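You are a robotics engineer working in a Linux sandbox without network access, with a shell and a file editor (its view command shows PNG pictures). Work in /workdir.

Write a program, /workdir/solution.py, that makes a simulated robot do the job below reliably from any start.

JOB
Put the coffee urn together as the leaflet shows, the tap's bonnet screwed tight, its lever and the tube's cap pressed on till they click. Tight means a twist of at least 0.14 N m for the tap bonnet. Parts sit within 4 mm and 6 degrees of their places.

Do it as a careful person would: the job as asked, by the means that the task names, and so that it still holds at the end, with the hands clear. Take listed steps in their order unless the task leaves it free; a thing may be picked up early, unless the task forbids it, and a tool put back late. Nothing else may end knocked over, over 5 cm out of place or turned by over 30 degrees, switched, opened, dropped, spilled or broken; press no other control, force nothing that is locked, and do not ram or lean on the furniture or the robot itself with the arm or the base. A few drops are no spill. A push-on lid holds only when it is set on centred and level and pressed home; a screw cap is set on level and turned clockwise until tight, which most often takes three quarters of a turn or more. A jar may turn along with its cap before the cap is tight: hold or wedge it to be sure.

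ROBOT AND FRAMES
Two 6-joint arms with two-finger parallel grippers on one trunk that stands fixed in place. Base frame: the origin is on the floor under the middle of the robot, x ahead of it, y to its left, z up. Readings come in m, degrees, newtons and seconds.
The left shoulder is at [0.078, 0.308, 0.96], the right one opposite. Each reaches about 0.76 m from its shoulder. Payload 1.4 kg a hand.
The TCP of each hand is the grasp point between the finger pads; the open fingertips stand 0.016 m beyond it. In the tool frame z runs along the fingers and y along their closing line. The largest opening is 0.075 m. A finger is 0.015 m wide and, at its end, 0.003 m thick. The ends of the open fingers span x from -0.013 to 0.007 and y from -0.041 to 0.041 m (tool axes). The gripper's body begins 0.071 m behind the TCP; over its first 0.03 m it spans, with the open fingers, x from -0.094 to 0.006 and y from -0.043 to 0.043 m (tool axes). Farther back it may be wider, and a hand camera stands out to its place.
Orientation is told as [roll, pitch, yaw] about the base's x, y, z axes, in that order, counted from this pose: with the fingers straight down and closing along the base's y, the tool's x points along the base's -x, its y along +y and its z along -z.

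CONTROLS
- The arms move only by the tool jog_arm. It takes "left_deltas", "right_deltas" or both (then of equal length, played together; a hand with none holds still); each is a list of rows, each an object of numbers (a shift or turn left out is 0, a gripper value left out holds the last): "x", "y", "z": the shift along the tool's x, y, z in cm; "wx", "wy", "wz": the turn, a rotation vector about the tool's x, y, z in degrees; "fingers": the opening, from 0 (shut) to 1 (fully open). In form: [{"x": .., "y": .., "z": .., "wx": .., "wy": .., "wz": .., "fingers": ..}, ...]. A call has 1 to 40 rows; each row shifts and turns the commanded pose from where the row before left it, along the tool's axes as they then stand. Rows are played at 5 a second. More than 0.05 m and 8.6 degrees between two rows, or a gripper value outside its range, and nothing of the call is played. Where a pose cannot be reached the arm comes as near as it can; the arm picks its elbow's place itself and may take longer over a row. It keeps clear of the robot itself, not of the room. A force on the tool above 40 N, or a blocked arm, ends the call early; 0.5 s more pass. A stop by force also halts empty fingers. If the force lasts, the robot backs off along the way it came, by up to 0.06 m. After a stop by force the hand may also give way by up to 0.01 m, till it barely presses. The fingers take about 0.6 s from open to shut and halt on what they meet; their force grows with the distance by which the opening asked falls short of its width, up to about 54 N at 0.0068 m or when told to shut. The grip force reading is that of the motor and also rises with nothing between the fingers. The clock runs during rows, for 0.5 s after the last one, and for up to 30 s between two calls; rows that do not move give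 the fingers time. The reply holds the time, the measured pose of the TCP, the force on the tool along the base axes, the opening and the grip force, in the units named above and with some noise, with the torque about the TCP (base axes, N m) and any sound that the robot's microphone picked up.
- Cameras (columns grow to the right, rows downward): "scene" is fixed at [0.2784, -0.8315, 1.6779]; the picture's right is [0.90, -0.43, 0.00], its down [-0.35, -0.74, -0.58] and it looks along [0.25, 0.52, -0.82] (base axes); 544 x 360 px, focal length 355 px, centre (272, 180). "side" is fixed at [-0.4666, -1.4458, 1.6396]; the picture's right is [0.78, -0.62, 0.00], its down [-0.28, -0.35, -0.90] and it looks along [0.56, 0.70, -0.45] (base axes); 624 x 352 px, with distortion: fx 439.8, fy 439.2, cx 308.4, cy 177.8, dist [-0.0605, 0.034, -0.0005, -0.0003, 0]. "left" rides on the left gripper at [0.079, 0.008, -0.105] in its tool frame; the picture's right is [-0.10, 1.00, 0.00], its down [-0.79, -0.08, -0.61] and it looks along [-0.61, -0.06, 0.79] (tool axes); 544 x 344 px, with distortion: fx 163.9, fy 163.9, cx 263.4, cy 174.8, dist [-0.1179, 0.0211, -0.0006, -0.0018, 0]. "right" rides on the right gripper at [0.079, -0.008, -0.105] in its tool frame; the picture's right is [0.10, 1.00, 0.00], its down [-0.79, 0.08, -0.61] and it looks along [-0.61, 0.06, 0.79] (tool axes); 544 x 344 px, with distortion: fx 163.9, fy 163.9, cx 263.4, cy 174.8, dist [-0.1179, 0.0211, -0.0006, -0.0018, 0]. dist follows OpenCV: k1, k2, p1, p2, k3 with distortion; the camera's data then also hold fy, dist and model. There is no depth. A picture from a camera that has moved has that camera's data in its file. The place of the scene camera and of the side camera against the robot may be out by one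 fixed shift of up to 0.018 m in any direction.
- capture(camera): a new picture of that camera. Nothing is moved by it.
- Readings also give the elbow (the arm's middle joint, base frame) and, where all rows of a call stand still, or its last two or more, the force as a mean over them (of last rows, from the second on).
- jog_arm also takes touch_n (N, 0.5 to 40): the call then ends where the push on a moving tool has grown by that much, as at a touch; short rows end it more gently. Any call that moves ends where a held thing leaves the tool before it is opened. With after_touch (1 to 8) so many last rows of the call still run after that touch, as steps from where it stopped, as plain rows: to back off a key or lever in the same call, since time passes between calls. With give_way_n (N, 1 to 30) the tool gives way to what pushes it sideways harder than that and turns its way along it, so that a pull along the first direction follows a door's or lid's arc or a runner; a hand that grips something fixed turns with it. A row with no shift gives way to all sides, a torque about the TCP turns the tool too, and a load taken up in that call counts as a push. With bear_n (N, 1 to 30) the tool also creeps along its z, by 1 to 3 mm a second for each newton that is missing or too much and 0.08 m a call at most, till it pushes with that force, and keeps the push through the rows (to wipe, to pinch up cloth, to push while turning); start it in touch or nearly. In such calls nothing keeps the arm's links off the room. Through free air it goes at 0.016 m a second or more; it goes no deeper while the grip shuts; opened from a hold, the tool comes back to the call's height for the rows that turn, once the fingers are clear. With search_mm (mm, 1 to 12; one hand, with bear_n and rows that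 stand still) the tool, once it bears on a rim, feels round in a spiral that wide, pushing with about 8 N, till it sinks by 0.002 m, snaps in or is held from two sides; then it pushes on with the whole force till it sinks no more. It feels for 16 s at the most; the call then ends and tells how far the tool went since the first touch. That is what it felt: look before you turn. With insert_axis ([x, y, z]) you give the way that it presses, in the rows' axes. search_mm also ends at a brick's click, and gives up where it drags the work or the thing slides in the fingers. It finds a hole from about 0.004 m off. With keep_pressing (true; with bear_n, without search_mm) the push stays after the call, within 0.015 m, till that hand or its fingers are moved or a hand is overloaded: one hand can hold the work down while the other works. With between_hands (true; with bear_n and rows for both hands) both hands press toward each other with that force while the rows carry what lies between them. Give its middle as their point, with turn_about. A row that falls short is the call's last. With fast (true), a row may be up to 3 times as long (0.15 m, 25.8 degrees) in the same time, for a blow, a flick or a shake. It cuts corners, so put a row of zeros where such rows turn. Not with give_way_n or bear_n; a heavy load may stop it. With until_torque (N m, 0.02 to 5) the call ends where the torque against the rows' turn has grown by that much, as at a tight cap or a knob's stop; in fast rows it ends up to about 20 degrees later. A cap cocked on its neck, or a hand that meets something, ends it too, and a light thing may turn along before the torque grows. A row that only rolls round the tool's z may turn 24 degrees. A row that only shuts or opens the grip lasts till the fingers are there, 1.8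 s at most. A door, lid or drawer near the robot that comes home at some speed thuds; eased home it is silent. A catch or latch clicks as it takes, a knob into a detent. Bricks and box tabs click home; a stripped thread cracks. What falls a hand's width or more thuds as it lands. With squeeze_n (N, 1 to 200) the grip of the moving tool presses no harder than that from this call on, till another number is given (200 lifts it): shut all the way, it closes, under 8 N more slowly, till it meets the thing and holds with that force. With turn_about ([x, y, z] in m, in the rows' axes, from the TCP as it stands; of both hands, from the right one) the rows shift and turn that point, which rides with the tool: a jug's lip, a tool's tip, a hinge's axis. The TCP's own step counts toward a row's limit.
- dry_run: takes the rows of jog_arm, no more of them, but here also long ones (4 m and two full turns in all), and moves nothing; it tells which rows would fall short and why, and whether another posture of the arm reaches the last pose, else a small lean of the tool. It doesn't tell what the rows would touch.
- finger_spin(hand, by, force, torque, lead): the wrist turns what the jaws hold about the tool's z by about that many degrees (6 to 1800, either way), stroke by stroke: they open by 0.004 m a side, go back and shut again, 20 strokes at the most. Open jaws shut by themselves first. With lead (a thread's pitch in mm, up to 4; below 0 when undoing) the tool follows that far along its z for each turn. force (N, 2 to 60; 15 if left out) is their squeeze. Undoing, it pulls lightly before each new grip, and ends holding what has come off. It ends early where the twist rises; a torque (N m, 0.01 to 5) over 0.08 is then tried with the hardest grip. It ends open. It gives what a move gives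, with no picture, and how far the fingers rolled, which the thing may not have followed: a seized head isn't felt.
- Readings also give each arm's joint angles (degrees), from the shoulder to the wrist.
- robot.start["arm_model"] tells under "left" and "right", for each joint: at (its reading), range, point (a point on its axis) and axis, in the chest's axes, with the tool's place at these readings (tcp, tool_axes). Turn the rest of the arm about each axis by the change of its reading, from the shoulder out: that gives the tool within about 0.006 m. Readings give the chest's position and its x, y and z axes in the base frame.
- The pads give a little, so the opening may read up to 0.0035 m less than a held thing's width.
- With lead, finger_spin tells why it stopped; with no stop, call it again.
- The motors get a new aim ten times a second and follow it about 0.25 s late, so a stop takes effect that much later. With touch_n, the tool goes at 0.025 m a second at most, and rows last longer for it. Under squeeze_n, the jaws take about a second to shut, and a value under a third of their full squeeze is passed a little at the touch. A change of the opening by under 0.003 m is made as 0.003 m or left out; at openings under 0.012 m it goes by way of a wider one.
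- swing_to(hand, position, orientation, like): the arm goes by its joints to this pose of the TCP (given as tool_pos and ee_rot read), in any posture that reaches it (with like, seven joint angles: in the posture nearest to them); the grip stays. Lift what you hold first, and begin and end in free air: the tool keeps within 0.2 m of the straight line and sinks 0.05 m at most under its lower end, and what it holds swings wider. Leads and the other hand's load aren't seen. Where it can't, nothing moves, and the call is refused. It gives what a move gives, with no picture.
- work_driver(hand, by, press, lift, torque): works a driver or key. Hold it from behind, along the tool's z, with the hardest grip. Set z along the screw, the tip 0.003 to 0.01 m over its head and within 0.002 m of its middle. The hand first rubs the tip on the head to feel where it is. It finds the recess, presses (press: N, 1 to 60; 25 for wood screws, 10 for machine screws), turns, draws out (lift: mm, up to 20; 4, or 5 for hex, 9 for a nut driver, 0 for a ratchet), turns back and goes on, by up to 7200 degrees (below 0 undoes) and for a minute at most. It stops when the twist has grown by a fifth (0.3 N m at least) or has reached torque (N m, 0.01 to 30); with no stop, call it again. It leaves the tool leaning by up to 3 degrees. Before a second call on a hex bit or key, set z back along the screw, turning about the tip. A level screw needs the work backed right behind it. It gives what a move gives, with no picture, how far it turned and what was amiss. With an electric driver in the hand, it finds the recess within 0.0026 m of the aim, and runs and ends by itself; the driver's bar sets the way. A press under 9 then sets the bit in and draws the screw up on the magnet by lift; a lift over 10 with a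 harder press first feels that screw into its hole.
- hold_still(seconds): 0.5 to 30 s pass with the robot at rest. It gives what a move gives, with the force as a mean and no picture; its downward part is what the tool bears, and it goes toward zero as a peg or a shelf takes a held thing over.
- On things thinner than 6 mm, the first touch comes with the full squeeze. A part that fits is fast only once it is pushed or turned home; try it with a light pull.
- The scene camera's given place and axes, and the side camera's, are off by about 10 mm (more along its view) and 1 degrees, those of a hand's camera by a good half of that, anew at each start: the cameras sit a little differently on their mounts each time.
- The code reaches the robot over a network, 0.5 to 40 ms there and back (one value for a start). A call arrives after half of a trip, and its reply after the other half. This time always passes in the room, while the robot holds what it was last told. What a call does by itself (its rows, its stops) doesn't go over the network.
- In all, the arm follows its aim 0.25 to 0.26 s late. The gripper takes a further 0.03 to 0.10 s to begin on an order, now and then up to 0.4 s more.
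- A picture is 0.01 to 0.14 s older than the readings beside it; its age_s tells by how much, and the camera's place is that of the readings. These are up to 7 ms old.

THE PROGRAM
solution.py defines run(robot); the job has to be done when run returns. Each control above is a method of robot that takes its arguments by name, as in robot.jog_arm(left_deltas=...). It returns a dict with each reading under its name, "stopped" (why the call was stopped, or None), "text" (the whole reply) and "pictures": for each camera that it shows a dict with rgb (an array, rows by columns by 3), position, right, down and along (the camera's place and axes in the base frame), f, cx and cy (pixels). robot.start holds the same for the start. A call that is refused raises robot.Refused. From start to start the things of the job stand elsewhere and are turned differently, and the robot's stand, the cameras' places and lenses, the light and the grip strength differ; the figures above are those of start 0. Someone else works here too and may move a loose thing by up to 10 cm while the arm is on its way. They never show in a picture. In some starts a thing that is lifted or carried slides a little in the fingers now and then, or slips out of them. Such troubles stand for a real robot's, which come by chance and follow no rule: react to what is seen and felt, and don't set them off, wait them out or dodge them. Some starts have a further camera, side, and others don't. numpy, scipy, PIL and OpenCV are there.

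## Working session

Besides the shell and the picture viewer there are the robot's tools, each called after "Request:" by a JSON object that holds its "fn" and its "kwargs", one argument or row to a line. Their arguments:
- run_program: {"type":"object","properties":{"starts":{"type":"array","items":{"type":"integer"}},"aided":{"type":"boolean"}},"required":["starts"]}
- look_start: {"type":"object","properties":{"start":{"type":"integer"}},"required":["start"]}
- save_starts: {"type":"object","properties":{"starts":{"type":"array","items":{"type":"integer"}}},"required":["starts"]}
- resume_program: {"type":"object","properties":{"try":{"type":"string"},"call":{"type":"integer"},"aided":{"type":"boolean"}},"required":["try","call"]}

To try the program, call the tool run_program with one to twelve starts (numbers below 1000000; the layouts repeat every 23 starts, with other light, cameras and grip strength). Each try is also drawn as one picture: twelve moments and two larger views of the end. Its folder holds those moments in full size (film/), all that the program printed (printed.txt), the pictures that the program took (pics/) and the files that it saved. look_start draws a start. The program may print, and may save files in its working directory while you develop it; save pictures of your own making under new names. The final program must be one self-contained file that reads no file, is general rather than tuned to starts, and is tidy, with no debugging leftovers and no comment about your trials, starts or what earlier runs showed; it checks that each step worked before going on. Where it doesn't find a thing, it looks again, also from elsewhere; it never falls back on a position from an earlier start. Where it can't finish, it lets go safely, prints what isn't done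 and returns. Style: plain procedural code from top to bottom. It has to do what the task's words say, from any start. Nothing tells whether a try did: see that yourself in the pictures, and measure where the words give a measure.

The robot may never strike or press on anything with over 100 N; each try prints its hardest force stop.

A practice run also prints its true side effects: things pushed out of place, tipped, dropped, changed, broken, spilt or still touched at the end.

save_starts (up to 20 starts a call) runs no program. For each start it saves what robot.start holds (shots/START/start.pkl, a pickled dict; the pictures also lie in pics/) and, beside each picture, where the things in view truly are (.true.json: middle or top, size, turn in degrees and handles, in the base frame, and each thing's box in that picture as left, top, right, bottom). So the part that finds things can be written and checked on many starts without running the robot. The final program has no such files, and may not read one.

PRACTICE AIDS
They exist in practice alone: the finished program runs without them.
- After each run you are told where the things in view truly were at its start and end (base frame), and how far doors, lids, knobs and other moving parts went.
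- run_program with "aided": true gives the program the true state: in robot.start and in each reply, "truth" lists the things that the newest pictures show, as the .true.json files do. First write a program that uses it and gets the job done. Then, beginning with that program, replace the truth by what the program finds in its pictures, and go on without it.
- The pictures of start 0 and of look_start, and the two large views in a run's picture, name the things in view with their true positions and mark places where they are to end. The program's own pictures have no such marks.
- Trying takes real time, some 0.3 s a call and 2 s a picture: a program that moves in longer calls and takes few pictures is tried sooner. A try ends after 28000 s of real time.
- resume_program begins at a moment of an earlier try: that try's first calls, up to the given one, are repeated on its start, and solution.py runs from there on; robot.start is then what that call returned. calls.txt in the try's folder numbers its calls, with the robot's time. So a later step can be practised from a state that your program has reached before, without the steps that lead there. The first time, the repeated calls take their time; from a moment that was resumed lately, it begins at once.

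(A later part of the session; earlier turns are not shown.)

```bash
cd /workdir; cat src/d_vision.py src/d_vision2.py
```

```text
# ---------------------------------------------------------------- edges in pictures

def project(picture, points):
    """Pixels of points given in the camera's axes; far outside the picture for what it cannot see."""
    depth = np.maximum(points[..., 2], 1e-3)
    x, y = points[..., 0] / depth, points[..., 1] / depth
    k1, k2, p1, p2, k3 = map(float, picture.get("dist", np.zeros(5)))
    r = np.minimum(x * x + y * y, 9)
    scale = 1 + r * (k1 + r * (k2 + r * k3))
    u = (x * scale + 2 * p1 * x * y + p2 * (r + 2 * x * x)) * picture["f"] + (picture["cx"] - 0.5)
    v = (y * scale + 2 * p2 * x * y + p1 * (r + 2 * y * y)) * picture.get("fy", picture["f"]) + (picture["cy"] - 0.5)
    return np.clip(np.stack([u, v], -1), -9000, 9000)


def colours(image, pixels):
    flat = pixels.reshape(-1, 2).astype(np.float32)
    grid = np.resize(flat, (len(flat) // 1000 + 1, min(len(flat), 1000) or 1, 2))
    values = cv2.remap(image, grid, None, cv2.INTER_LINEAR)
    return values.reshape((-1,) + image.shape[2:])[:len(flat)].reshape(pixels.shape[:-1] + image.shape[2:])


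def edge_samples(solids, spacing):
    """Points on the edges of solids. Each has a place, a direction and the normals of the two faces that meet there.
    A point on a round side has the axis as its place, and a radius: it goes round with the eye."""
    rows, (ex, ey, ez) = [], np.eye(3)

    def add(solid, cue, place, along, first, second, outward, rule, radius=0.0):
        place = np.atleast_2d(place)
        vectors = [np.broadcast_to(v, place.shape) @ solid["at"][:3, :3].T for v in (along, first, second, outward)]
        rows.append([carry(solid["at"], place)] + vectors + [np.full(len(place), v) for v in (cue, rule, radius)])

    def spread(half):
        count = int(np.clip(2 * half / spacing, 2, 40))
        return ((np.arange(count) + 0.5) / count * 2 - 1)[:, None] * half

    def ring(r):
        around = np.linspace(0, 2 * np.pi, int(np.clip(2 * np.pi * r / spacing, 10, 90)), endpoint=False)[:, None]
        return np.cos(around) * ex + np.sin(around) * ey

    for solid in solids:
        hx, hy, hz, radius, bore = solid["size"]
        for kind, cue in solid["edges"].items():
            rule, end = {"lip": "always", "hole": "always", "collar": "facing"}.get(kind, "contour"), -ez if kind == "bottom" else ez
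            if radius < 1 and kind == "sides":
                for side in (-1, 1):
                    add(solid, cue, spread(hz) * ez, ez, ex, ex, 0 * ez, "always", side * radius)
            elif radius < 1 and kind == "bead":
                for side in (-1, 1):
                    add(solid, cue, (radius - hz) * ring(radius), np.cross(ez, ring(radius)), ex, ex, 0 * ez, "always", side * hz)
            elif radius < 1 and kind == "band":
                for side in (-1, 1):
                    out = ring(2 * radius)
                    add(solid, cue, radius * out + side * hz * ez, np.cross(ez, out), out, out, side * ez, "facing")
            elif radius < 1:
                r = bore if kind == "hole" else radius
                out = ring(r)
                add(solid, cue, r * out + hz * end, np.cross(ez, out), out, end, {"always": out, "facing": ez}.get(rule, out + end), rule)
            else:
                for out, along, a, b in ((ex, ey, hx, hy), (ey, -ex, hy, hx), (-ex, -ey, hx, hy), (-ey, ex, hy, hx)):
                    if kind == "sides":
                        add(solid, cue, a * out + b * along + spread(hz) * ez, ez, out, along, out + along, rule)
                    else:
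                        add(solid, cue, a * out + spread(b) * along + hz * end, along, out, end, out + end * (rule == "contour"), rule)
    return dict(zip(("place", "along", "first", "second", "outward", "cue", "rule", "radius"), map(np.concatenate, zip(*rows))))


def finger_edges(width):
    """The inner and outer edges of the fingertips and their ends, in the tool's axes."""
    lines = [((-6, 0, 10), (-34, 0, -29), (-1, -1, 0), 12), ((5, 4, 13), (6, 7.9, -10), (1, 1, 0), 10), ((4.8, 0.8, 16), (4.8, 2.2, 16), (0, 0, 1), 3)]
    rows = []
    for a, b, outward, count in lines:
        for side in (-1, 1):
            place = (np.linspace(a, b, count) + [0, 500 * width, 0]) * [1, side, 1] / 1000
            along, out = np.tile(unit(place[-1] - place[0]), (count, 1)), np.tile(np.multiply(outward, [1.0, side, 1]), (count, 1))
            rows.append([place, along, out, out, out] + [np.full(count, v) for v in (DARK, "always", 0.0)])
    return dict(zip(("place", "along", "first", "second", "outward", "cue", "rule", "radius"), map(np.concatenate, zip(*rows))))


def outline(samples, poses):
    """The edge points of a thing at these poses in the camera's axes: their places in the thing's axes, the outward
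    direction square to the edge and the line of sight, and whether the edge shows."""
    sight = inverse(poses)[..., None, :3, 3].astype(np.float32) - samples["place"].astype(np.float32)
    along, radius = samples["along"].astype(np.float32), samples["radius"][:, None].astype(np.float32)
    toward = sight - (sight * along).sum(-1, keepdims=True) * along
    cosine = np.minimum(np.abs(radius) / (length(toward)[..., None] + 1e-9), 1)
    toward = unit(toward)
    square = np.cross(along, toward)
    out = cosine * toward + np.sign(radius) * np.sqrt(1 - cosine ** 2) * square
    first, second = (sight * samples["first"]).sum(-1) > 0, (sight * samples["second"]).sum(-1) > 0
    shows = np.where(samples["rule"] == "contour", first != second, (samples["rule"] == "always") | first)
    outward = square * np.sign((square * (out + samples["outward"].astype(np.float32))).sum(-1, keepdims=True))
    return samples["place"].astype(np.float32) + np.abs(radius) * out, outward, shows


def contrast(step, level, cue):
    """How well a step in colour across an edge agrees with the cue."""
    return np.where(cue == ANY, length(step) / 2.5, (step * CUES[cue]).sum(-1)) / (level + 30)


def edge_scores(picture, samples, poses, reach):
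    """For each pose and edge point, -0.5 to 1 for how well an edge within reach (pixels) agrees; whether it is in the
    clear part of the picture; and whether it faces the camera."""
    places, outward, faces = outline(samples, poses)
    poses = poses.astype(np.float32)
    points = carry(poses, places)
    across = outward @ np.swapaxes(poses[..., :3, :3], -1, -2) * (length(points)[..., None] * np.float32(reach / picture["f"]))
    pixels = project(picture, points - across), project(picture, points + across)
    inner, outer = (colours(picture["soft" if np.mean(reach) > 2 else "fine"], p) for p in pixels)
    shows = faces & (colours(picture["clear"], pixels[0]) > 250) & (colours(picture["clear"], pixels[1]) > 250)
    return np.clip(contrast(outer - inner, (inner + outer).mean(-1) / 2, samples["cue"]) / 0.22, -0.5, 1), shows, faces


def hidden(solids, eye, points):
    """Which points lie behind one of the solids, seen from the eye."""
    back, size = solids
    start = carry(back, eye[None])
    way = carry(back, points) - start
    way = np.where(np.abs(way) < 1e-9, 1e-9, way)
    a, b = (-size[:, None, :3] - start) / way, (size[:, None, :3] - start) / way
    near, far = np.maximum(np.minimum(a, b).max(-1), 0), np.minimum(np.maximum(a, b).min(-1), 1 - 0.003 / length(way))
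    square, middle = (way[..., :2] ** 2).sum(-1), -(way[..., :2] * start[..., :2]).sum(-1)
    middle /= square
    miss = (start[..., :2] ** 2).sum(-1) - square * middle ** 2
    outer, inner = (np.sqrt(np.maximum(np.maximum(size[:, k, None], 0) ** 2 - miss, 0) / square) for k in (3, 4))
    near, far = np.maximum(near, middle - outer), np.minimum(far, middle + outer)
    return ((near < far) & ((near < middle - inner) | (far > middle + inner))).any(0)


def unhidden(picture, name, samples, pose):
    """Which edge points no thing or arm hides, for a pose of the thing in the camera's axes."""
    if name in SIDE:
        return np.ones(len(samples["cue"]), bool)
    places, outward, _ = outline(samples, pose)
    points, camera = carry(pose, places + 0.0005 * outward), pose_of(picture["camera"])
    others = {other: pose_of(other) for other in SHAPES if sure(other) and other != name}
    arms = [solid for hand in SIDE if ON[picture["camera"]] != hand for solid in arm_solids(hand, angles(hand))]
    return ~hidden(solids_of({**others, name: camera @ pose}, arms), camera[:3, 3], carry(camera, points))


def blank(picture, clear, corners, grow):
    """Blank out what lies between these points, given in the camera's axes."""
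    points = np.concatenate([np.linspace(a, corners, 4).reshape(-1, 3) for a in corners[::len(corners) // 12 + 1]] + [corners])
    points = points[points[:, 2] > 0.3 * length(points)]
    if len(points):
        hull = cv2.convexHull(np.round(project(picture, points)).astype(np.int32))
        cv2.fillConvexPoly(clear, hull, 0)
        cv2.polylines(clear, [hull], True, 0, 2 * grow)


def mask_the_hand(picture):
    """Blank out the picture's border and the camera's own gripper."""
    picture["clear"] = np.pad(np.full(np.subtract(picture["rgb"].shape[:2], 6), 255, np.uint8), 3)
    if ON[picture["camera"]] in SIDE:
        finger = np.array([(5, 0, 16), (-4, 0, 16), (5, 3, 16), (6, 16, -32), (6, 24, -50), (6, 24, -76), (-62, 0, -58), (6, 0, -70)])
        finger = finger + [0, 500 * picture["width"], 0]
        body = [(x, y, z) for x in (-94, 6) for y in (-46, 46) for z in (-60, -105)] + [(-15, y, -135) for y in (-30, 30)]
        for corners in (finger, finger * [1, -1, 1], np.array(body)):
            blank(picture, picture["clear"], carry(inverse(POSE[picture["camera"]]), corners / 1000), 2)


def prepare(camera, picture):
    """A picture, with all that is needed to read it now or later."""
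    image = picture["rgb"].astype(np.float32)
    picture = dict(picture, camera=f"{camera} camera", angles={hand: angles(hand) for hand in SIDE}, width=opening(camera) if camera in SIDE else 0,
                   fine=cv2.GaussianBlur(image, (0, 0), 0.6), soft=cv2.GaussianBlur(image, (0, 0), 1.4))
    mask_the_hand(picture)
    return picture


def photograph(camera):
    return prepare(camera, call("capture", camera=camera)["pictures"][camera])


def motion_in_picture(picture, pose, places):
    """The pixels of points on a thing, and how they move with small shifts and turns of the thing."""
    pixels = project(picture, carry(pose @ nudge(np.r_[np.zeros((1, 6)), 1e-5 * np.eye(6)]), places.astype(float)))
    return pixels[0], np.moveaxis(pixels[1:] - pixels[0], 0, -1) / 1e-5


def nearest_edges(picture, pixels, normals, cue, reach):
    """How far along each normal the edge lies (pixels), and its strength."""
    steps = np.arange(-reach - 1.5, reach + 1.6, 0.5)
    line = pixels[:, None] + steps[:, None] * normals[:, None]
    profile = sum(colours(picture["fine"], line + k * normals[:, None, ::-1] * [-1, 1]) for k in (-0.8, 0, 0.8)) / 3
    strength = contrast(profile[:, 2:] - profile[:, :-2], profile.mean((1, 2))[:, None], cue[:, None])
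    peak = (strength[:, 1:-1] >= strength[:, 2:]) & (strength[:, 1:-1] > strength[:, :-2])
    merit = peak * np.clip(strength[:, 1:-1], 0, 0.25) ** 0.7 * np.exp(-0.5 * (steps[2:-2] / (0.8 * reach)) ** 2)
    best = merit.argmax(1)
    before, at, after = (strength[np.arange(len(best)), best + k] for k in range(3))
    found = merit.max(1) > 0
    return found * (steps[2:-2][best] + 0.25 * (before - after) / np.minimum(before - 2 * at + after, -1e-9)), found * at


def fit(picture, name, expected, covariance, solids=None):
    """Fit the edges of a thing (or of a hand's fingers) to a picture, near its expected pose in the camera's axes.
    Gives the measured pose, its weight, the share of the edge points that agree and their number; None if too little shows."""
    if name in SIDE:
        samples = finger_edges(picture["width"])
        picture = dict(picture, clear=np.full_like(picture["clear"], 255))
    else:
        solids = solids or SHAPES[name]
        gap = min(length(carry(expected, np.array([s["at"][:3, 3] for s in solids]))))
        samples = edge_samples(solids, 2.5 * max(gap, 0.1) / picture["f"])
    prior = np.linalg.inv(covariance + doubt(0.01, 0.01, 0.001, 0.001))

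    def showing(pose):
        keep = edge_scores(picture, samples, pose, 1)[1]
        keep = keep & unhidden(picture, name, samples, pose) if keep.any() else keep
        return {key: value[keep] for key, value in samples.items()}

    best, cloud, part = np.zeros(6), covariance, showing(expected)
    for round_ in range(6):
        if len(part["cue"]) < 8:
            return None
        motion = motion_in_picture(picture, expected @ nudge(best), outline(part, expected)[0])[1]
        spread = np.sqrt(np.einsum("nij,jk,nik->n", motion, cloud, motion).mean())
        if spread < 1.0:
            break
        few = {key: value[::len(value) // 70 + 1] for key, value in part.items()}
        guesses = np.r_[[best], RANDOM.multivariate_normal(best, cloud * 1.5, int(np.clip(200 * spread, 300, 2500)), check_valid="ignore")]
        scores, shows, _ = edge_scores(picture, few, expected @ nudge(guesses), np.clip(spread / 2.5, 1.3, 4))
        order = np.argsort(-(scores * shows).mean(1) + 0.006 * np.einsum("ki,ij,kj->k", guesses, prior, guesses))
        elite = guesses[order[:15]]
        best, cloud = elite[0], 0.35 * (elite - elite[0]).T @ (elite - elite[0]) / 15 + 0.06 * cloud
        part = showing(expected @ nudge(best)) if round_ < 2 else part

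    for reach in (3.5, 2.5, 2):
        pose = expected @ nudge(best)
        part = showing(pose)
        if len(part["cue"]) < 8:
            return None
        places, outward, _ = outline(part, pose)
        pixels, motion = motion_in_picture(picture, pose, places)
        normals = unit(np.einsum("nij,nj->ni", motion[..., :3], part["along"]))[:, ::-1] * [-1, 1]
        normals *= np.sign(np.einsum("ni,nij,nj->n", normals, motion[..., :3], outward))[:, None]
        offset, strength = nearest_edges(picture, pixels, normals, part["cue"], reach)
        # The seventh unknown lets all edges lie a little too far out or in, as blur makes them.
        slope = np.c_[np.einsum("ni,nij->nj", normals, motion), np.ones(len(offset))]
        step, pull = np.zeros(7), np.diag([0.0] * 6 + [1 / 0.35 ** 2])
        for _ in range(4):
            weights = np.clip((strength - 0.025) / 0.08, 0, 1) / (1 + ((offset - slope @ step) / (reach / 3)) ** 2) / (0.25 + len(offset) / 100)
            normal = (slope.T * weights) @ slope + pull
            step = np.linalg.solve(normal + np.pad(prior, (0, 1)), (slope.T * weights) @ offset - np.r_[prior @ best, 0])
        best = apart(expected, pose @ nudge(step[:6]))
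    weight = normal[:6, :6] - np.outer(normal[6, :6], normal[6, :6]) / normal[6, 6]
    loose = np.linalg.solve(normal + np.pad(prior, (0, 1)) * 1e-3, (slope.T * weights) @ (offset - slope @ step))
    agree = (np.abs(offset - slope @ step) < 1.0) & (strength > 0.035)
    return dict(pose=expected @ nudge(best), ahead=loose[:6], weight=weight, share=agree.mean(), count=len(agree), surprise=best @ prior @ best)


# ---------------------------------------------------------------- finding and following the things

SEEN, ABSENT = 0.55, 0.33   # shares of a thing's edges that agree with a picture


def recall(picture):
    """Let the filter's arms stand as they did when the picture was taken."""
    for hand in SIDE:
        set_angles(hand, picture["angles"][hand])


def trial(picture, name, solids=None, move=0.0):
    """Fit a thing where the filter expects it; it may also have made a move of this covariance."""
    expected, matrix = relative(picture["camera"], name)
    return fit(picture, name, expected, matrix @ NOW["doubt"] @ matrix.T + move, solids)


def observe(picture, name, solids=None, moves=()):
    """Correct the filter by a thing in a picture. Gives the share of its edges that agree, and nan if it is out of sight.
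    The thing is taken to have made one of the moves where that fits the picture much better."""
    def merit(fitted):
        return fitted["share"] - 0.012 * fitted["surprise"]

    found, made = trial(picture, name, solids), None
    if found is None:
        return np.nan
    for move in moves:
        other = trial(picture, name, solids, move) if merit(found) < 0.85 else None
        if other and other["count"] > 0.7 * found["count"] and merit(other) > max(0.58, merit(found) + 0.08):
            found, made = other, move
    if found["share"] < SEEN or found["surprise"] > 25:
        return min(found["share"], 0.9 * SEEN)
    if made is not None:
        add_doubt(name, made)
    weight = np.linalg.solve(found["weight"] @ doubt(0.2, 0.2, 0.1, 0.1) + np.eye(6), found["weight"])
    correct(picture["camera"], name, found["pose"], weight, found["ahead"])
    return found["share"]


def unexplained(picture, name):
    """The picture with the arms and all other known things blanked out."""
    clear, back = picture["clear"].copy(), inverse(pose_of(picture["camera"]))
    solids = [(pose_of(other), solid) for other in SHAPES if sure(other) and other != name for solid in SHAPES[other]]
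    solids += [(np.eye(4), solid) for hand in SIDE if ON[picture["camera"]] != hand for solid in arm_solids(hand, angles(hand))]
    for pose, solid in solids:
        blank(picture, clear, carry(back @ pose, skin(solid)), 1)
    return dict(picture, clear=clear)


def likeness(picture, solids, poses, step):
    """For each pose in the room: the share of the edges that agree with the picture, and the share that is in view."""
    seen, result = (inverse(pose_of(picture["camera"])) @ poses).astype(np.float32), np.zeros((2, len(poses)))
    samples = edge_samples(solids, 0.006)
    middle = carry(seen, samples["place"].mean(0)[None])[:, 0]
    chosen = np.flatnonzero(colours(np.ones_like(picture["clear"]), project(picture, middle)) > 0)
    for count, share in ((14, 1.0), (70, 0.08)):
        few = {key: value[np.linspace(0, len(value) - 1, count).astype(int)] for key, value in samples.items()}
        chosen = chosen[np.argsort(-result[0, chosen])[:int(share * len(chosen)) + 300]]
        result[0] = 0
        for part in np.array_split(chosen, len(chosen) // 2000 + 1) if len(chosen) else ():
            reach = np.clip(0.7 * step * picture["f"] / length(middle[part]), 1.6, 5)[:, None, None]
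            scores, shows, faces = edge_scores(picture, few, seen[part], reach)
            result[:, part] = np.array([(scores * shows).sum(1), shows.sum(1)]) / (faces.sum(1) + 1)
    return result


def seek(name, pictures, solids, step, yaws=(0.0,), blur=0.012, height=TABLE):
    """The few poses in reach at which the solids, standing upright, agree best with the pictures."""
    grid = np.stack(np.meshgrid(np.arange(-0.1, 1.0, step), np.arange(-1.05, 1.05, step), yaws, indexing="ij"), -1)
    near = np.min([length(grid[..., :2] - shoulder(hand)[:2]) for hand in SIDE], 0)
    free = (near > 0.15) & (near < (0.95 if name == LEAFLET else 0.85))
    poses = standing(*grid[free].T, height)
    agree, view, sharp = np.zeros((3,) + free.shape)
    for picture in pictures:
        recall(picture)
        maps = np.zeros((2,) + free.shape)
        maps[:, free] = likeness(unexplained(picture, name), solids, poses, step)
        size = 2 * int(round(blur / step)) + 1
        agree, view, sharp = agree + maximum_filter(maps[0], (size, size, 1)), view + maps[1], sharp + maps[0]
    merit = ((0.8 * agree + 0.2 * sharp) / (view + 1.5))[free]
    best, least = [], max(0.2, 0.7 * merit.max())
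    while merit.max() > least and len(best) < 4:
        best.append(poses[merit.argmax()])
        merit[length(poses[:, :2, 3] - best[-1][:2, 3]) < 0.04] = 0
    return best
```

```bash
cd /workdir; cat src/e_motion.py src/f_survey.py
```

```text
# ---------------------------------------------------------------- keeping clear

def solids_of(poses, more=()):
    """The solids of these things, as the inverses of their poses and their sizes."""
    solids = [(pose @ s["at"], s["size"]) for name, pose in poses.items() for s in SHAPES[name]]
    solids += [(s["at"], s["size"]) for s in more]
    return inverse(np.array([s[0] for s in solids])), np.array([s[1] for s in solids])


def distances(solids, points, most=0.1):
    """From each point to the nearest solid; negative inside."""
    back, size = solids
    flat = points.reshape(-1, 3)
    low, high = flat.min(0), flat.max(0)
    centres = -np.einsum("sji,sj->si", back[:, :3, :3], back[:, :3, 3])
    near = length(centres - np.clip(centres, low, high)) < length(size[:, :3]) + most
    back, size = back[near].astype(np.float32), size[near].astype(np.float32)[..., None]
    x, y, z = (np.abs(back[:, k, :3] @ flat.T.astype(np.float32) + back[:, k, 3:]) for k in range(3))
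    r = np.sqrt(x * x + y * y)
    side = np.maximum(np.maximum(x - size[:, 0], y - size[:, 1]), np.maximum(r - size[:, 3], size[:, 4] - r))
    z -= size[:, 2]
    gap = np.sqrt(np.maximum(side, 0) ** 2 + np.maximum(z, 0) ** 2) + np.minimum(np.maximum(side, z), 0)
    return gap.min(0, initial=most).reshape(points.shape[:-1])


def skin(solid):
    """Points all over a solid."""
    hx, hy, hz, radius, _ = solid["size"]
    around = np.linspace(0, 2 * np.pi, max(6, int(min(radius, 0.1) * 360)), endpoint=False)
    ring = [(radius * np.cos(a), radius * np.sin(a)) for a in around] if radius < 1 else [(i * hx, j * hy) for i in (-1, 1) for j in (-1, 1)]
    levels = np.linspace(-hz, hz, int(hz / 0.012) + 2) if hz > 0.003 else [-hz]
    return carry(solid["at"], np.array([(x, y, z) for x, y in ring for z in levels]))


SKINS = {name: np.concatenate([skin(solid) for solid in SHAPES[name]]) for name in SHAPES}


def placed_things():
    return {name: pose_of(name) for name in SHAPES if name in POSE and name not in HELD.values()}


def arm_balls(hand, q, tool_balls):
    """Centres and radii of the balls of an arm, from the forearm on, at joint angles q."""
    frames = links(hand, q)[1:3] + (true_tool(hand, q),)
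    groups = ARM_BALLS[1:] + [tool_balls]
    return np.concatenate([carry(f, g[:, :3]) for f, g in zip(frames, groups)], -2), np.concatenate([g[:, 3] for g in groups])


def tool_balls(hand, width=None, load=True):
    balls = hand_balls(opening(hand) if width is None else width)
    if load and hand in HELD:
        balls = np.r_[balls, np.pad(carry(POSE[HELD[hand]], SKINS[HELD[hand]]), ((0, 0), (0, 1)))]
    return balls


def arm_solids(hand, q):
    """An arm as a few solids, for the other arm to keep clear of."""
    upper, fore, wrist, tool = links(hand, q)
    return [tube(50, -50, 310, at=upper), tube(45, 0, 285, at=fore @ shift(z=0.06) @ turn("y", 90)), block(65, 38, -38, 80, at=wrist @ shift(0.03)),
            block(52, 60, -170, -45, at=tool @ shift(-0.044)), block(20, 50, -45, 16, at=tool @ shift(-0.012)), block(50, 25, -135, -85, at=tool @ shift(0.055))]


def room(changes=(), arm=None):
    """All that has to be kept clear of: the things (some perhaps elsewhere, or None for away), the table, the trunk and an arm."""
    poses = {name: pose for name, pose in dict(placed_things(), **dict(changes)).items() if pose is not None}
    return solids_of(poses, SURROUNDINGS + (arm_solids(arm, angles(arm)) if arm else []))


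def clearance(hand, q, solids, balls):
    """How far the arm stays from the solids and from its own upper arm, for each set of joint angles."""
    q = np.atleast_2d(q)
    result = np.full(len(q), -1.0)
    ahead = (turn("z", SIDE[hand] * q[:, 0]) @ shift(*-shoulder(hand)) @ links(hand, q)[2])[:, 0, 3]
    usable = np.flatnonzero((slack(q) > 0) & (ahead > 0.08))
    for part in np.array_split(usable, len(usable) // 40 + 1) if len(usable) else ():
        centres, radii = arm_balls(hand, q[part], balls)
        result[part] = (distances(solids, centres) - radii).min(1)
        own = carry(inverse(links(hand, q[part])[0]), centres[:, 9:])
        own[..., 2] -= np.clip(own[..., 2], -0.05, UPPER_ARM)
        result[part] = np.minimum(result[part], (length(own) - radii[9:]).min(1) - 0.06)
    return result


def between(a, b, step=1.5):
    return np.linspace(a, b, int(np.abs(b - a).max() / step) + 2)


def route(hand, start, goal, solids, balls, margin):
    """Waypoints in joint space from start to goal that keep the margin, or None (two trees grown toward each other)."""
    at_ends = clearance(hand, np.array([start, goal]), solids, balls)

    def free_share(a, b):
        line = between(a, b)
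        need = np.minimum(margin, np.min([gap - 0.002 + 0.0006 * np.abs(line - end).max(1) for gap, end in zip(at_ends, (start, goal))], 0))
        for k in range(0, len(line), 20):
            bad = np.flatnonzero(clearance(hand, line[k:k + 20], solids, balls) < need[k:k + 20])
            if len(bad):
                return max(0, k + bad[0] - 2) / (len(line) - 1)
        return 1.0

    def grow(tree, toward):
        nearest = int(np.argmin([length(node - toward) for node, _ in tree]))
        share = free_share(tree[nearest][0], toward)
        if share > 0:
            tree.append((tree[nearest][0] + share * (toward - tree[nearest][0]), nearest))
        return share

    def branch(tree):
        nodes, k = [], len(tree) - 1
        while k is not None:
            nodes.append(tree[k][0])
            k = tree[k][1]
        return nodes

    trees = [[(start, None)], [(goal, None)]]
    if grow(trees[0], goal) == 1:
        return [goal]
    for attempt in range(600):
        mine, theirs = trees[attempt % 2], trees[1 - attempt % 2]
        near = start + RANDOM.uniform() * (goal - start) if attempt % 4 < 2 else mine[RANDOM.integers(len(mine))][0]
        sample = np.clip(near + RANDOM.normal([0, -8, -4, 0, 0, 0], [12, 16, 16, 16, 10, 14]) * (1 + attempt / 200), LOW + 3, HIGH - 3)
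        if grow(mine, sample) > 0 and grow(theirs, mine[-1][0]) == 1:
            break
    else:
        return None
    path = branch(trees[0])[::-1] + branch(trees[1])[1:]
    for _ in range(25):
        i, j = np.sort(RANDOM.uniform(0, len(path) - 1, 2))
        a, b = (path[int(k)] + k % 1 * (path[int(k) + 1] - path[int(k)]) for k in (i, j))
        if int(i) < int(j) and free_share(a, b) == 1:
            path = path[:int(i) + 1] + [a, b] + path[int(j) + 1:]
    kept = [start]
    for node, after in zip(path[1:], path[2:]):
        if free_share(kept[-1], after) < 1:
            kept.append(node)
    return kept[1:] + [goal]


# ---------------------------------------------------------------- moving

def rows_along(poses):
    steps = []
    for a, b in zip(poses, poses[1:]):
        way = apart(a, b)
        count = int(max(length(way[:3]) / 0.048, np.degrees(length(way[3:])) / 8.4)) + 1
        steps += [apart(a @ nudge(way * k / count), a @ nudge(way * (k + 1) / count)) for k in range(count)]
    return [dict(zip(("x", "y", "z", "wx", "wy", "wz"), map(float, np.r_[100 * s[:3], np.degrees(s[3:])]))) for s in steps]


def jog(hand, rows, **options):
    """Play the rows; the reply of the last call."""
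    for k in range(0, len(rows), 40):
        reply = call("jog_arm", **{f"{hand}_deltas": rows[k:k + 40]}, **options)
        if reply["stopped"]:
            break
    return reply


def follow(hand, waypoints, pace=1.0):
    """Go through waypoints in joint space, starting and ending gently."""
    q = np.concatenate([between(a, b, 0.25) for a, b in zip([angles(hand)] + waypoints, waypoints)])
    tools = links(hand, q)[3]
    moved = np.diff(tools, axis=0)
    cost = np.maximum(length(moved[:, :3, 3]) / 0.04, np.linalg.norm(moved[:, :3, :3], axis=(1, 2)) / 0.185) / pace
    cost = np.r_[0, np.cumsum(cost)]
    marks = np.r_[0, np.linspace(0.4, cost[-1] - 0.4, int(cost[-1]) + 2), cost[-1]] if cost[-1] > 1 else np.array([0, 0.5, 1]) * cost[-1]
    q = np.stack([np.interp(marks, cost, column) for column in q.T], 1)
    return jog(hand, rows_along(links(hand, q)[3]) + [{}])


def travel(hand, goal, margin=0.02):
    """Take the arm round everything to these joint angles."""
    solids, balls = room(arm=OTHER[hand]), tool_balls(hand)
    if clearance(hand, goal, solids, balls)[0] < 0:
        raise Trouble(f"the {hand} arm has no room where it is to go")
    for _ in range(3):
        if np.abs(angles(hand) - goal).max() < 1.5:
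            return
        path = route(hand, angles(hand), goal, solids, balls, margin) or route(hand, angles(hand), goal, solids, balls, margin / 2)
        if path is None:
            raise Trouble(f"the {hand} arm finds no free way")
        reply = follow(hand, path, 0.7 if hand in HELD else 1.0)
        if reply["stopped"]:
            raise Trouble(f"the {hand} arm was stopped: {reply['stopped']}")


def slide(hand, goal, step=0.02, degrees=5, rest=1, **options):
    """Take the true tool straight to a pose."""
    start, way = tool_pose(hand), apart(tool_pose(hand), goal)
    count = int(max(length(way[:3]) / step, np.degrees(length(way[3:])) / degrees)) + 1
    poses = [as_read(hand, start @ nudge(way * k / count)) for k in range(1, count + 1)]
    return jog(hand, rows_along([read_tool(hand)] + poses) + [{}] * rest, **options)


def glide(hand, goal, step=0.02):
    """Slide through what should be free air."""
    reply = slide(hand, goal, step)
    if reply["stopped"]:
        raise Trouble(f"the {hand} hand was stopped: {reply['stopped']}")


def lower(hand, goal):
    """Take the tool gently down to a pose, or as far as it goes."""
    left = np.inf
    for _ in range(4):
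        slide(hand, goal, 0.004, touch_n=6)
        before, left = left, (tool_pose(hand) - goal)[2, 3]
        if left < 0.0015 or before - left < 0.001:
            break


def pushing(hand, q, force):
    """The pose to order so that the soft arm, standing at q, pushes with this force (base axes)."""
    tips = links(hand, q + 0.01 * np.eye(7, 6))[3][:, :3] @ [0, 0, 0.01, 1]
    torques = (tips[:6] - tips[6]) @ force / np.radians(0.01)
    return links(hand, np.clip(q + np.degrees(torques / STIFFNESS), LOW, HIGH))[3]


def tow(hand, tools, lift):
    """Take the tool through these poses against a steady load, lifting with this force. Make up for how far it trails,
    and ease off at the end."""
    ordered = pushing(hand, angles(hand), lift * UP)
    if jog(hand, rows_along([read_tool(hand), ordered]) + [{}])["stopped"]:
        return
    for part in np.array_split(tools, 3) + [tools[-1:]]:
        poses = [read_tool(hand)] + [as_read(hand, tool) for tool in part]
        ordered = ordered @ inverse(poses[0]) @ poses[-1]
        if jog(hand, rows_along(poses) + [{}])["stopped"]:
            return
    jog(hand, rows_along([ordered, read_tool(hand)]) + [{}])


def set_fingers(hand, width, **options):
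    return jog(hand, [{"fingers": float(np.clip(width / OPEN, 0, 1))}], **options)


# ---------------------------------------------------------------- looking round

def station(hand, outward):
    """Joint angles high above all things, from which the hand's camera looks down over the table."""
    tool = shift(*shoulder(hand)) @ turn("z", SIDE[hand] * outward) @ shift(0.29, 0, 0.15) @ pointing(0, 24)
    return joints_for(hand, tool)


def park(hand, outward):
    """Go to this station, or to the nearest one that has room for the hand's load."""
    q = station(hand, outward + np.array([0, 15, -15, 30, -30, 45, -45, 60, 75]))
    travel(hand, q[np.argmax(np.minimum(clearance(hand, q, room(arm=OTHER[hand]), tool_balls(hand)), 0.03))])


def look_round(outward_angles):
    """Pictures from both hands, each at these stations."""
    pictures = []
    for hand in SIDE:
        if hand not in HELD:
            set_fingers(hand, 0.014)
        park(hand, outward_angles[-1])
    for hand in SIDE:
        for outward in outward_angles:
            park(hand, outward)
            pictures.append(photograph(hand))
    return pictures


def viewpoints(hand, point, distance):
    """Joint angles, clear of everything, from which the hand's camera sees the point from this far; and the camera's places."""
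    tools = pointing(np.arange(0.0, 360, 15), np.arange(-10.0, 61, 10)[:, None]).reshape(-1, 4, 4)
    camera = POSE[f"{hand} camera"]
    tools[:, :3, 3] = point - carry(tools @ camera, distance * unit(np.array([[0, -0.45, 1]])))[:, 0]
    q, eyes, solids = aim(hand, tools), (tools @ camera)[:, :3, 3], room(arm=OTHER[hand])
    usable = (slack(q) > 3) & (eyes[:, 2] > point[2] + 0.2 * distance) & ~hidden(solids, point + 0.02 * UP, eyes)
    usable[usable] = clearance(hand, q[usable], solids, tool_balls(hand)) > 0.03
    return q[usable], eyes[usable]


def look_about(point):
    """Pictures of a place from near by, from several sides."""
    pictures, taken = [], np.array([[0.0, 0.0, 9.0]])
    for hand in [hand for hand in SIDE if hand not in HELD]:
        park(OTHER[hand], 45)
        q, eyes = viewpoints(hand, point, 0.3)
        for _ in range(min(2, len(q))):
            k = np.argmax(np.minimum(length(eyes[:, None] - taken).min(1), 0.2) + 0.5 * eyes[:, 2] - length(q - angles(hand)) / 2000)
            travel(hand, q[k], 0.03)
            pictures.append(photograph(hand))
            taken = np.r_[taken, eyes[k:k + 1]]
    return pictures


def placed(solids, pose):
    return [dict(solid, at=pose @ solid["at"]) for solid in solids]


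def nearest_first(pictures, name):
    def distance(picture):
        recall(picture)
        return length(relative(picture["camera"], name)[0][:3, 3])
    return sorted(pictures, key=distance)


def choose(name, candidates, covariance, pictures, solids):
    """The candidate pose that fits best in the pictures nearest to it, if it fits well."""
    merits, before = [], (POSE.get(name), ON.get(name), NOW["doubt"].copy())
    for pose in candidates:
        believe(name, pose, covariance)
        shares = []
        for picture in nearest_first(pictures, name):
            recall(picture)
            found = trial(picture, name, solids) if len(shares) < 4 else None
            shares += [found["share"]] if found else []
        merits.append((sum(shares) + 0.3) / (len(shares) + 0.6))
    POSE[name], ON[name], NOW["doubt"] = before
    if POSE[name] is None:
        del POSE[name], ON[name]
    return candidates[int(np.argmax(merits))] if max(merits, default=0) > 0.68 else None


def confirm(name, pictures, solids=None):
    for picture in nearest_first(pictures, name):
        recall(picture)
        observe(picture, name, solids)


def urn_yaw(pictures):
    """By how much the urn has to be turned for its tap and handles to agree best with the pictures."""
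    yaws, merit = np.arange(0.0, 360, 3), np.zeros(120)
    samples = edge_samples(SHAPES[URN][len(URN_BODY):], 0.007)
    for picture in pictures:
        recall(picture)
        poses = relative(picture["camera"], URN)[0] @ turn("z", yaws)
        scores, shows, _ = edge_scores(picture, samples, poses, 2)
        for k in np.flatnonzero(shows.any(1)):
            merit[k] += ((scores[k] - 0.15) * shows[k] * unhidden(picture, URN, samples, poses[k])).sum()
    return yaws[merit.argmax()]


def loaded_board():
    return SHAPES[BOARD] + [solid for name, pose in ON_BOARD.items() if ON.get(name, BOARD) == BOARD for solid in placed(SHAPES[name], pose)]


# How a thing is sought: the grid's step, how far two pictures may differ about its place (m), and the turns to try.
SEARCH = {URN: (0.012, 0.036, [0.0]), SPREADER: (0.008, 0.016, [0.0]), LID: (0.008, 0.016, [0.0]), BASKET: (0.006, 0.012, [0.0]),
          LEAFLET: (0.025, 0.0, np.arange(-150.0, 20, 7)), BOARD: (0.014, 0.014, np.arange(0.0, 360, 10)), STEM: (0.006, 0.006, [0.0]),
          CAP: (0.005, 0.005, [0.0]), BONNET: (0.005, 0.005, [0.0]), GLASS: (0.004, 0.004, [0.0]),
          LEVER: (0.006, 0.006, np.arange(0.0, 180, 30)), PLUNGER: (0.004, 0.004, [0.0]), SPRING: (0.004, 0.004, [0.0])}


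def find(name, pictures):
    step, blur, yaws = SEARCH[name]
    solids = {URN: URN_BODY, BOARD: loaded_board()}.get(name, SHAPES[name])
    candidates = seek(name, pictures, URN_BODY[2:] if name == URN else solids, step, yaws, blur)
    if name in ON_BOARD and sure(BOARD):
        candidates.append(pose_of(BOARD) @ ON_BOARD[name])
    covariance = doubt(1000 * (blur + step / 2), 0.3, 0.1, (yaws[1] - yaws[0]) * 0.6 if len(yaws) > 1 else 0)
    pose = choose(name, candidates, covariance, pictures, solids)
    if pose is not None:
        believe(name, pose, covariance)
        confirm(name, pictures, solids)
        if name == URN:
            believe(URN, POSE[URN] @ turn("z", urn_yaw(pictures)), doubt(5, 0.3, 0.1, 4))
            confirm(URN, pictures)
        if name == BOARD:
            for part in [part for part in ON_BOARD if part not in ON]:
                believe(part, ON_BOARD[part], doubt(0.7, 0.3, 0.5, 2 * (part == LEVER)), BOARD)
        ASTRAY.discard(name)
    take_readings(NOW["reading"])


def search(pictures=(), doubted=()):
    """Find what is astray, the large things first: they also show how the cameras truly look. Look again from elsewhere
    if need be. A thing that is only doubted stays where it was unless it is found at another place."""
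    pictures = list(pictures)
    ASTRAY.update(doubted)
    for stations in ([-40, 0, 45], [-20, 20, 70], [-50, -10, 35]):
        if ASTRAY:
            pictures += look_round(stations) + [photograph("scene")]
            for name in [name for name in SEARCH if name in ASTRAY]:
                if name in GRIPS and name in POSE and name not in doubted:
                    pictures += look_about(pose_of(name)[:3, 3] + 0.02 * UP)
                find(name, pictures)
            ASTRAY.difference_update(doubted)


def survey():
    pictures = [prepare(hand, NOW["robot"].start["pictures"][hand]) for hand in SIDE]
    for picture, hand in zip(pictures, SIDE):
        observe(picture, hand)
        mask_the_hand(picture)
    ASTRAY.update(name for name in SEARCH if name not in ON_BOARD)
    search(pictures)
    ASTRAY.discard(LEAFLET)


def note_the_table():
    """The table is known to be there between the things that stand on it."""
    points = np.concatenate([carry(pose, SKINS[name]) for name, pose in placed_things().items()])
    NOW["table"] = ConvexHull(points[points[:, 2] < TABLE + 0.03, :2]).equations


def on_table(points):
    """How far within the table's known part the points lie."""
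    return -(points[..., :2] @ NOW["table"][:, :2].T + NOW["table"][:, 2]).max(-1)


def slipping(name, down, across, degrees):
    """The covariance of a thing that may slide (mm) and swivel between the pads."""
    gravity = np.r_[pose_of(ON[name])[2, :3] * [1, 0, 1], 0, 0, 0] * down / 1000
    to_thing = adjoint(inverse(POSE[name]) @ shift(z=GRIPS[name][2] / 1000))
    return to_thing @ (np.diag([across / 1000, 0, across / 1000, 0, np.radians(degrees), 0]) ** 2 + np.outer(gravity, gravity)) @ to_thing.T


def look(hand, *first):
    """Take a picture with the hand's camera and correct the filter by all that it shows, these things first.
    Gives for each thing the share of its edges that agree."""
    picture, shares = photograph(hand), {}
    in_sight = [name for name in SHAPES if sure(name) and name != LEAFLET and (ON[name] != URN or name in (BONNET, LEVER, GLASS, CAP))]
    for name in dict.fromkeys(list(first) + in_sight):
        solids, moves = UP_CLOSE.get(name) if length(relative(hand, name)[0][:3, 3]) < 0.2 else None, []
        if ON[name] in SIDE:
            add_doubt(name, doubt(0.1, 0.1, 0.1, 0) + slipping(name, 0.2, 0.1, 0.4))
            solids, moves = IN_HAND.get(name), [slipping(name, 3, 1.5, 0.7), slipping(name, 3, 1, 4), slipping(name, 5, 2, 12)]
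        elif name in first and ON[name] is None:
            moves = [doubt(3, 0, 0, 2) if name == URN else doubt(8, 0, 0, 0)]
        shares[name] = np.nan if solids == [] else observe(picture, name, solids, moves)
    return shares


def lose(name):
    ASTRAY.add(name)
    raise Trouble(f"the {name} is not where it was")


def expect(hand, name):
    if not look(hand, name)[name] >= SEEN:
        lose(name)


def sight(hand, name, point, toward):
    """Make sure of a thing by a look or two at this point of it, on the way toward these joint angles."""
    (q, eyes), shares = viewpoints(hand, point, 0.28), []
    while len(q) and len(shares) < 2 and not any(share >= SEEN for share in shares):
        k = np.argmin(length(q - toward))
        travel(hand, q[k])
        shares.append(look(hand, name)[name])
        q, eyes = (v[length(eyes - eyes[k]) > 0.1] for v in (q, eyes))
    if shares and all(share < SEEN for share in shares):
        lose(name)


def take_stock():
    """Go up and look over the table; seek anew what is not where it was."""
    for hand in SIDE:
        park(hand, 0)
    left, right = look("left"), look("right")
    doubted = {name for name in left if ON[name] is None and np.fmax(left[name], right[name]) < SEEN}
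    search(doubted=doubted | {ON[name] for name in ASTRAY if ON.get(name) == BOARD})
    if not sure(URN):
        raise Trouble("the urn is not found")
    if "table" not in NOW:
        note_the_table()
```

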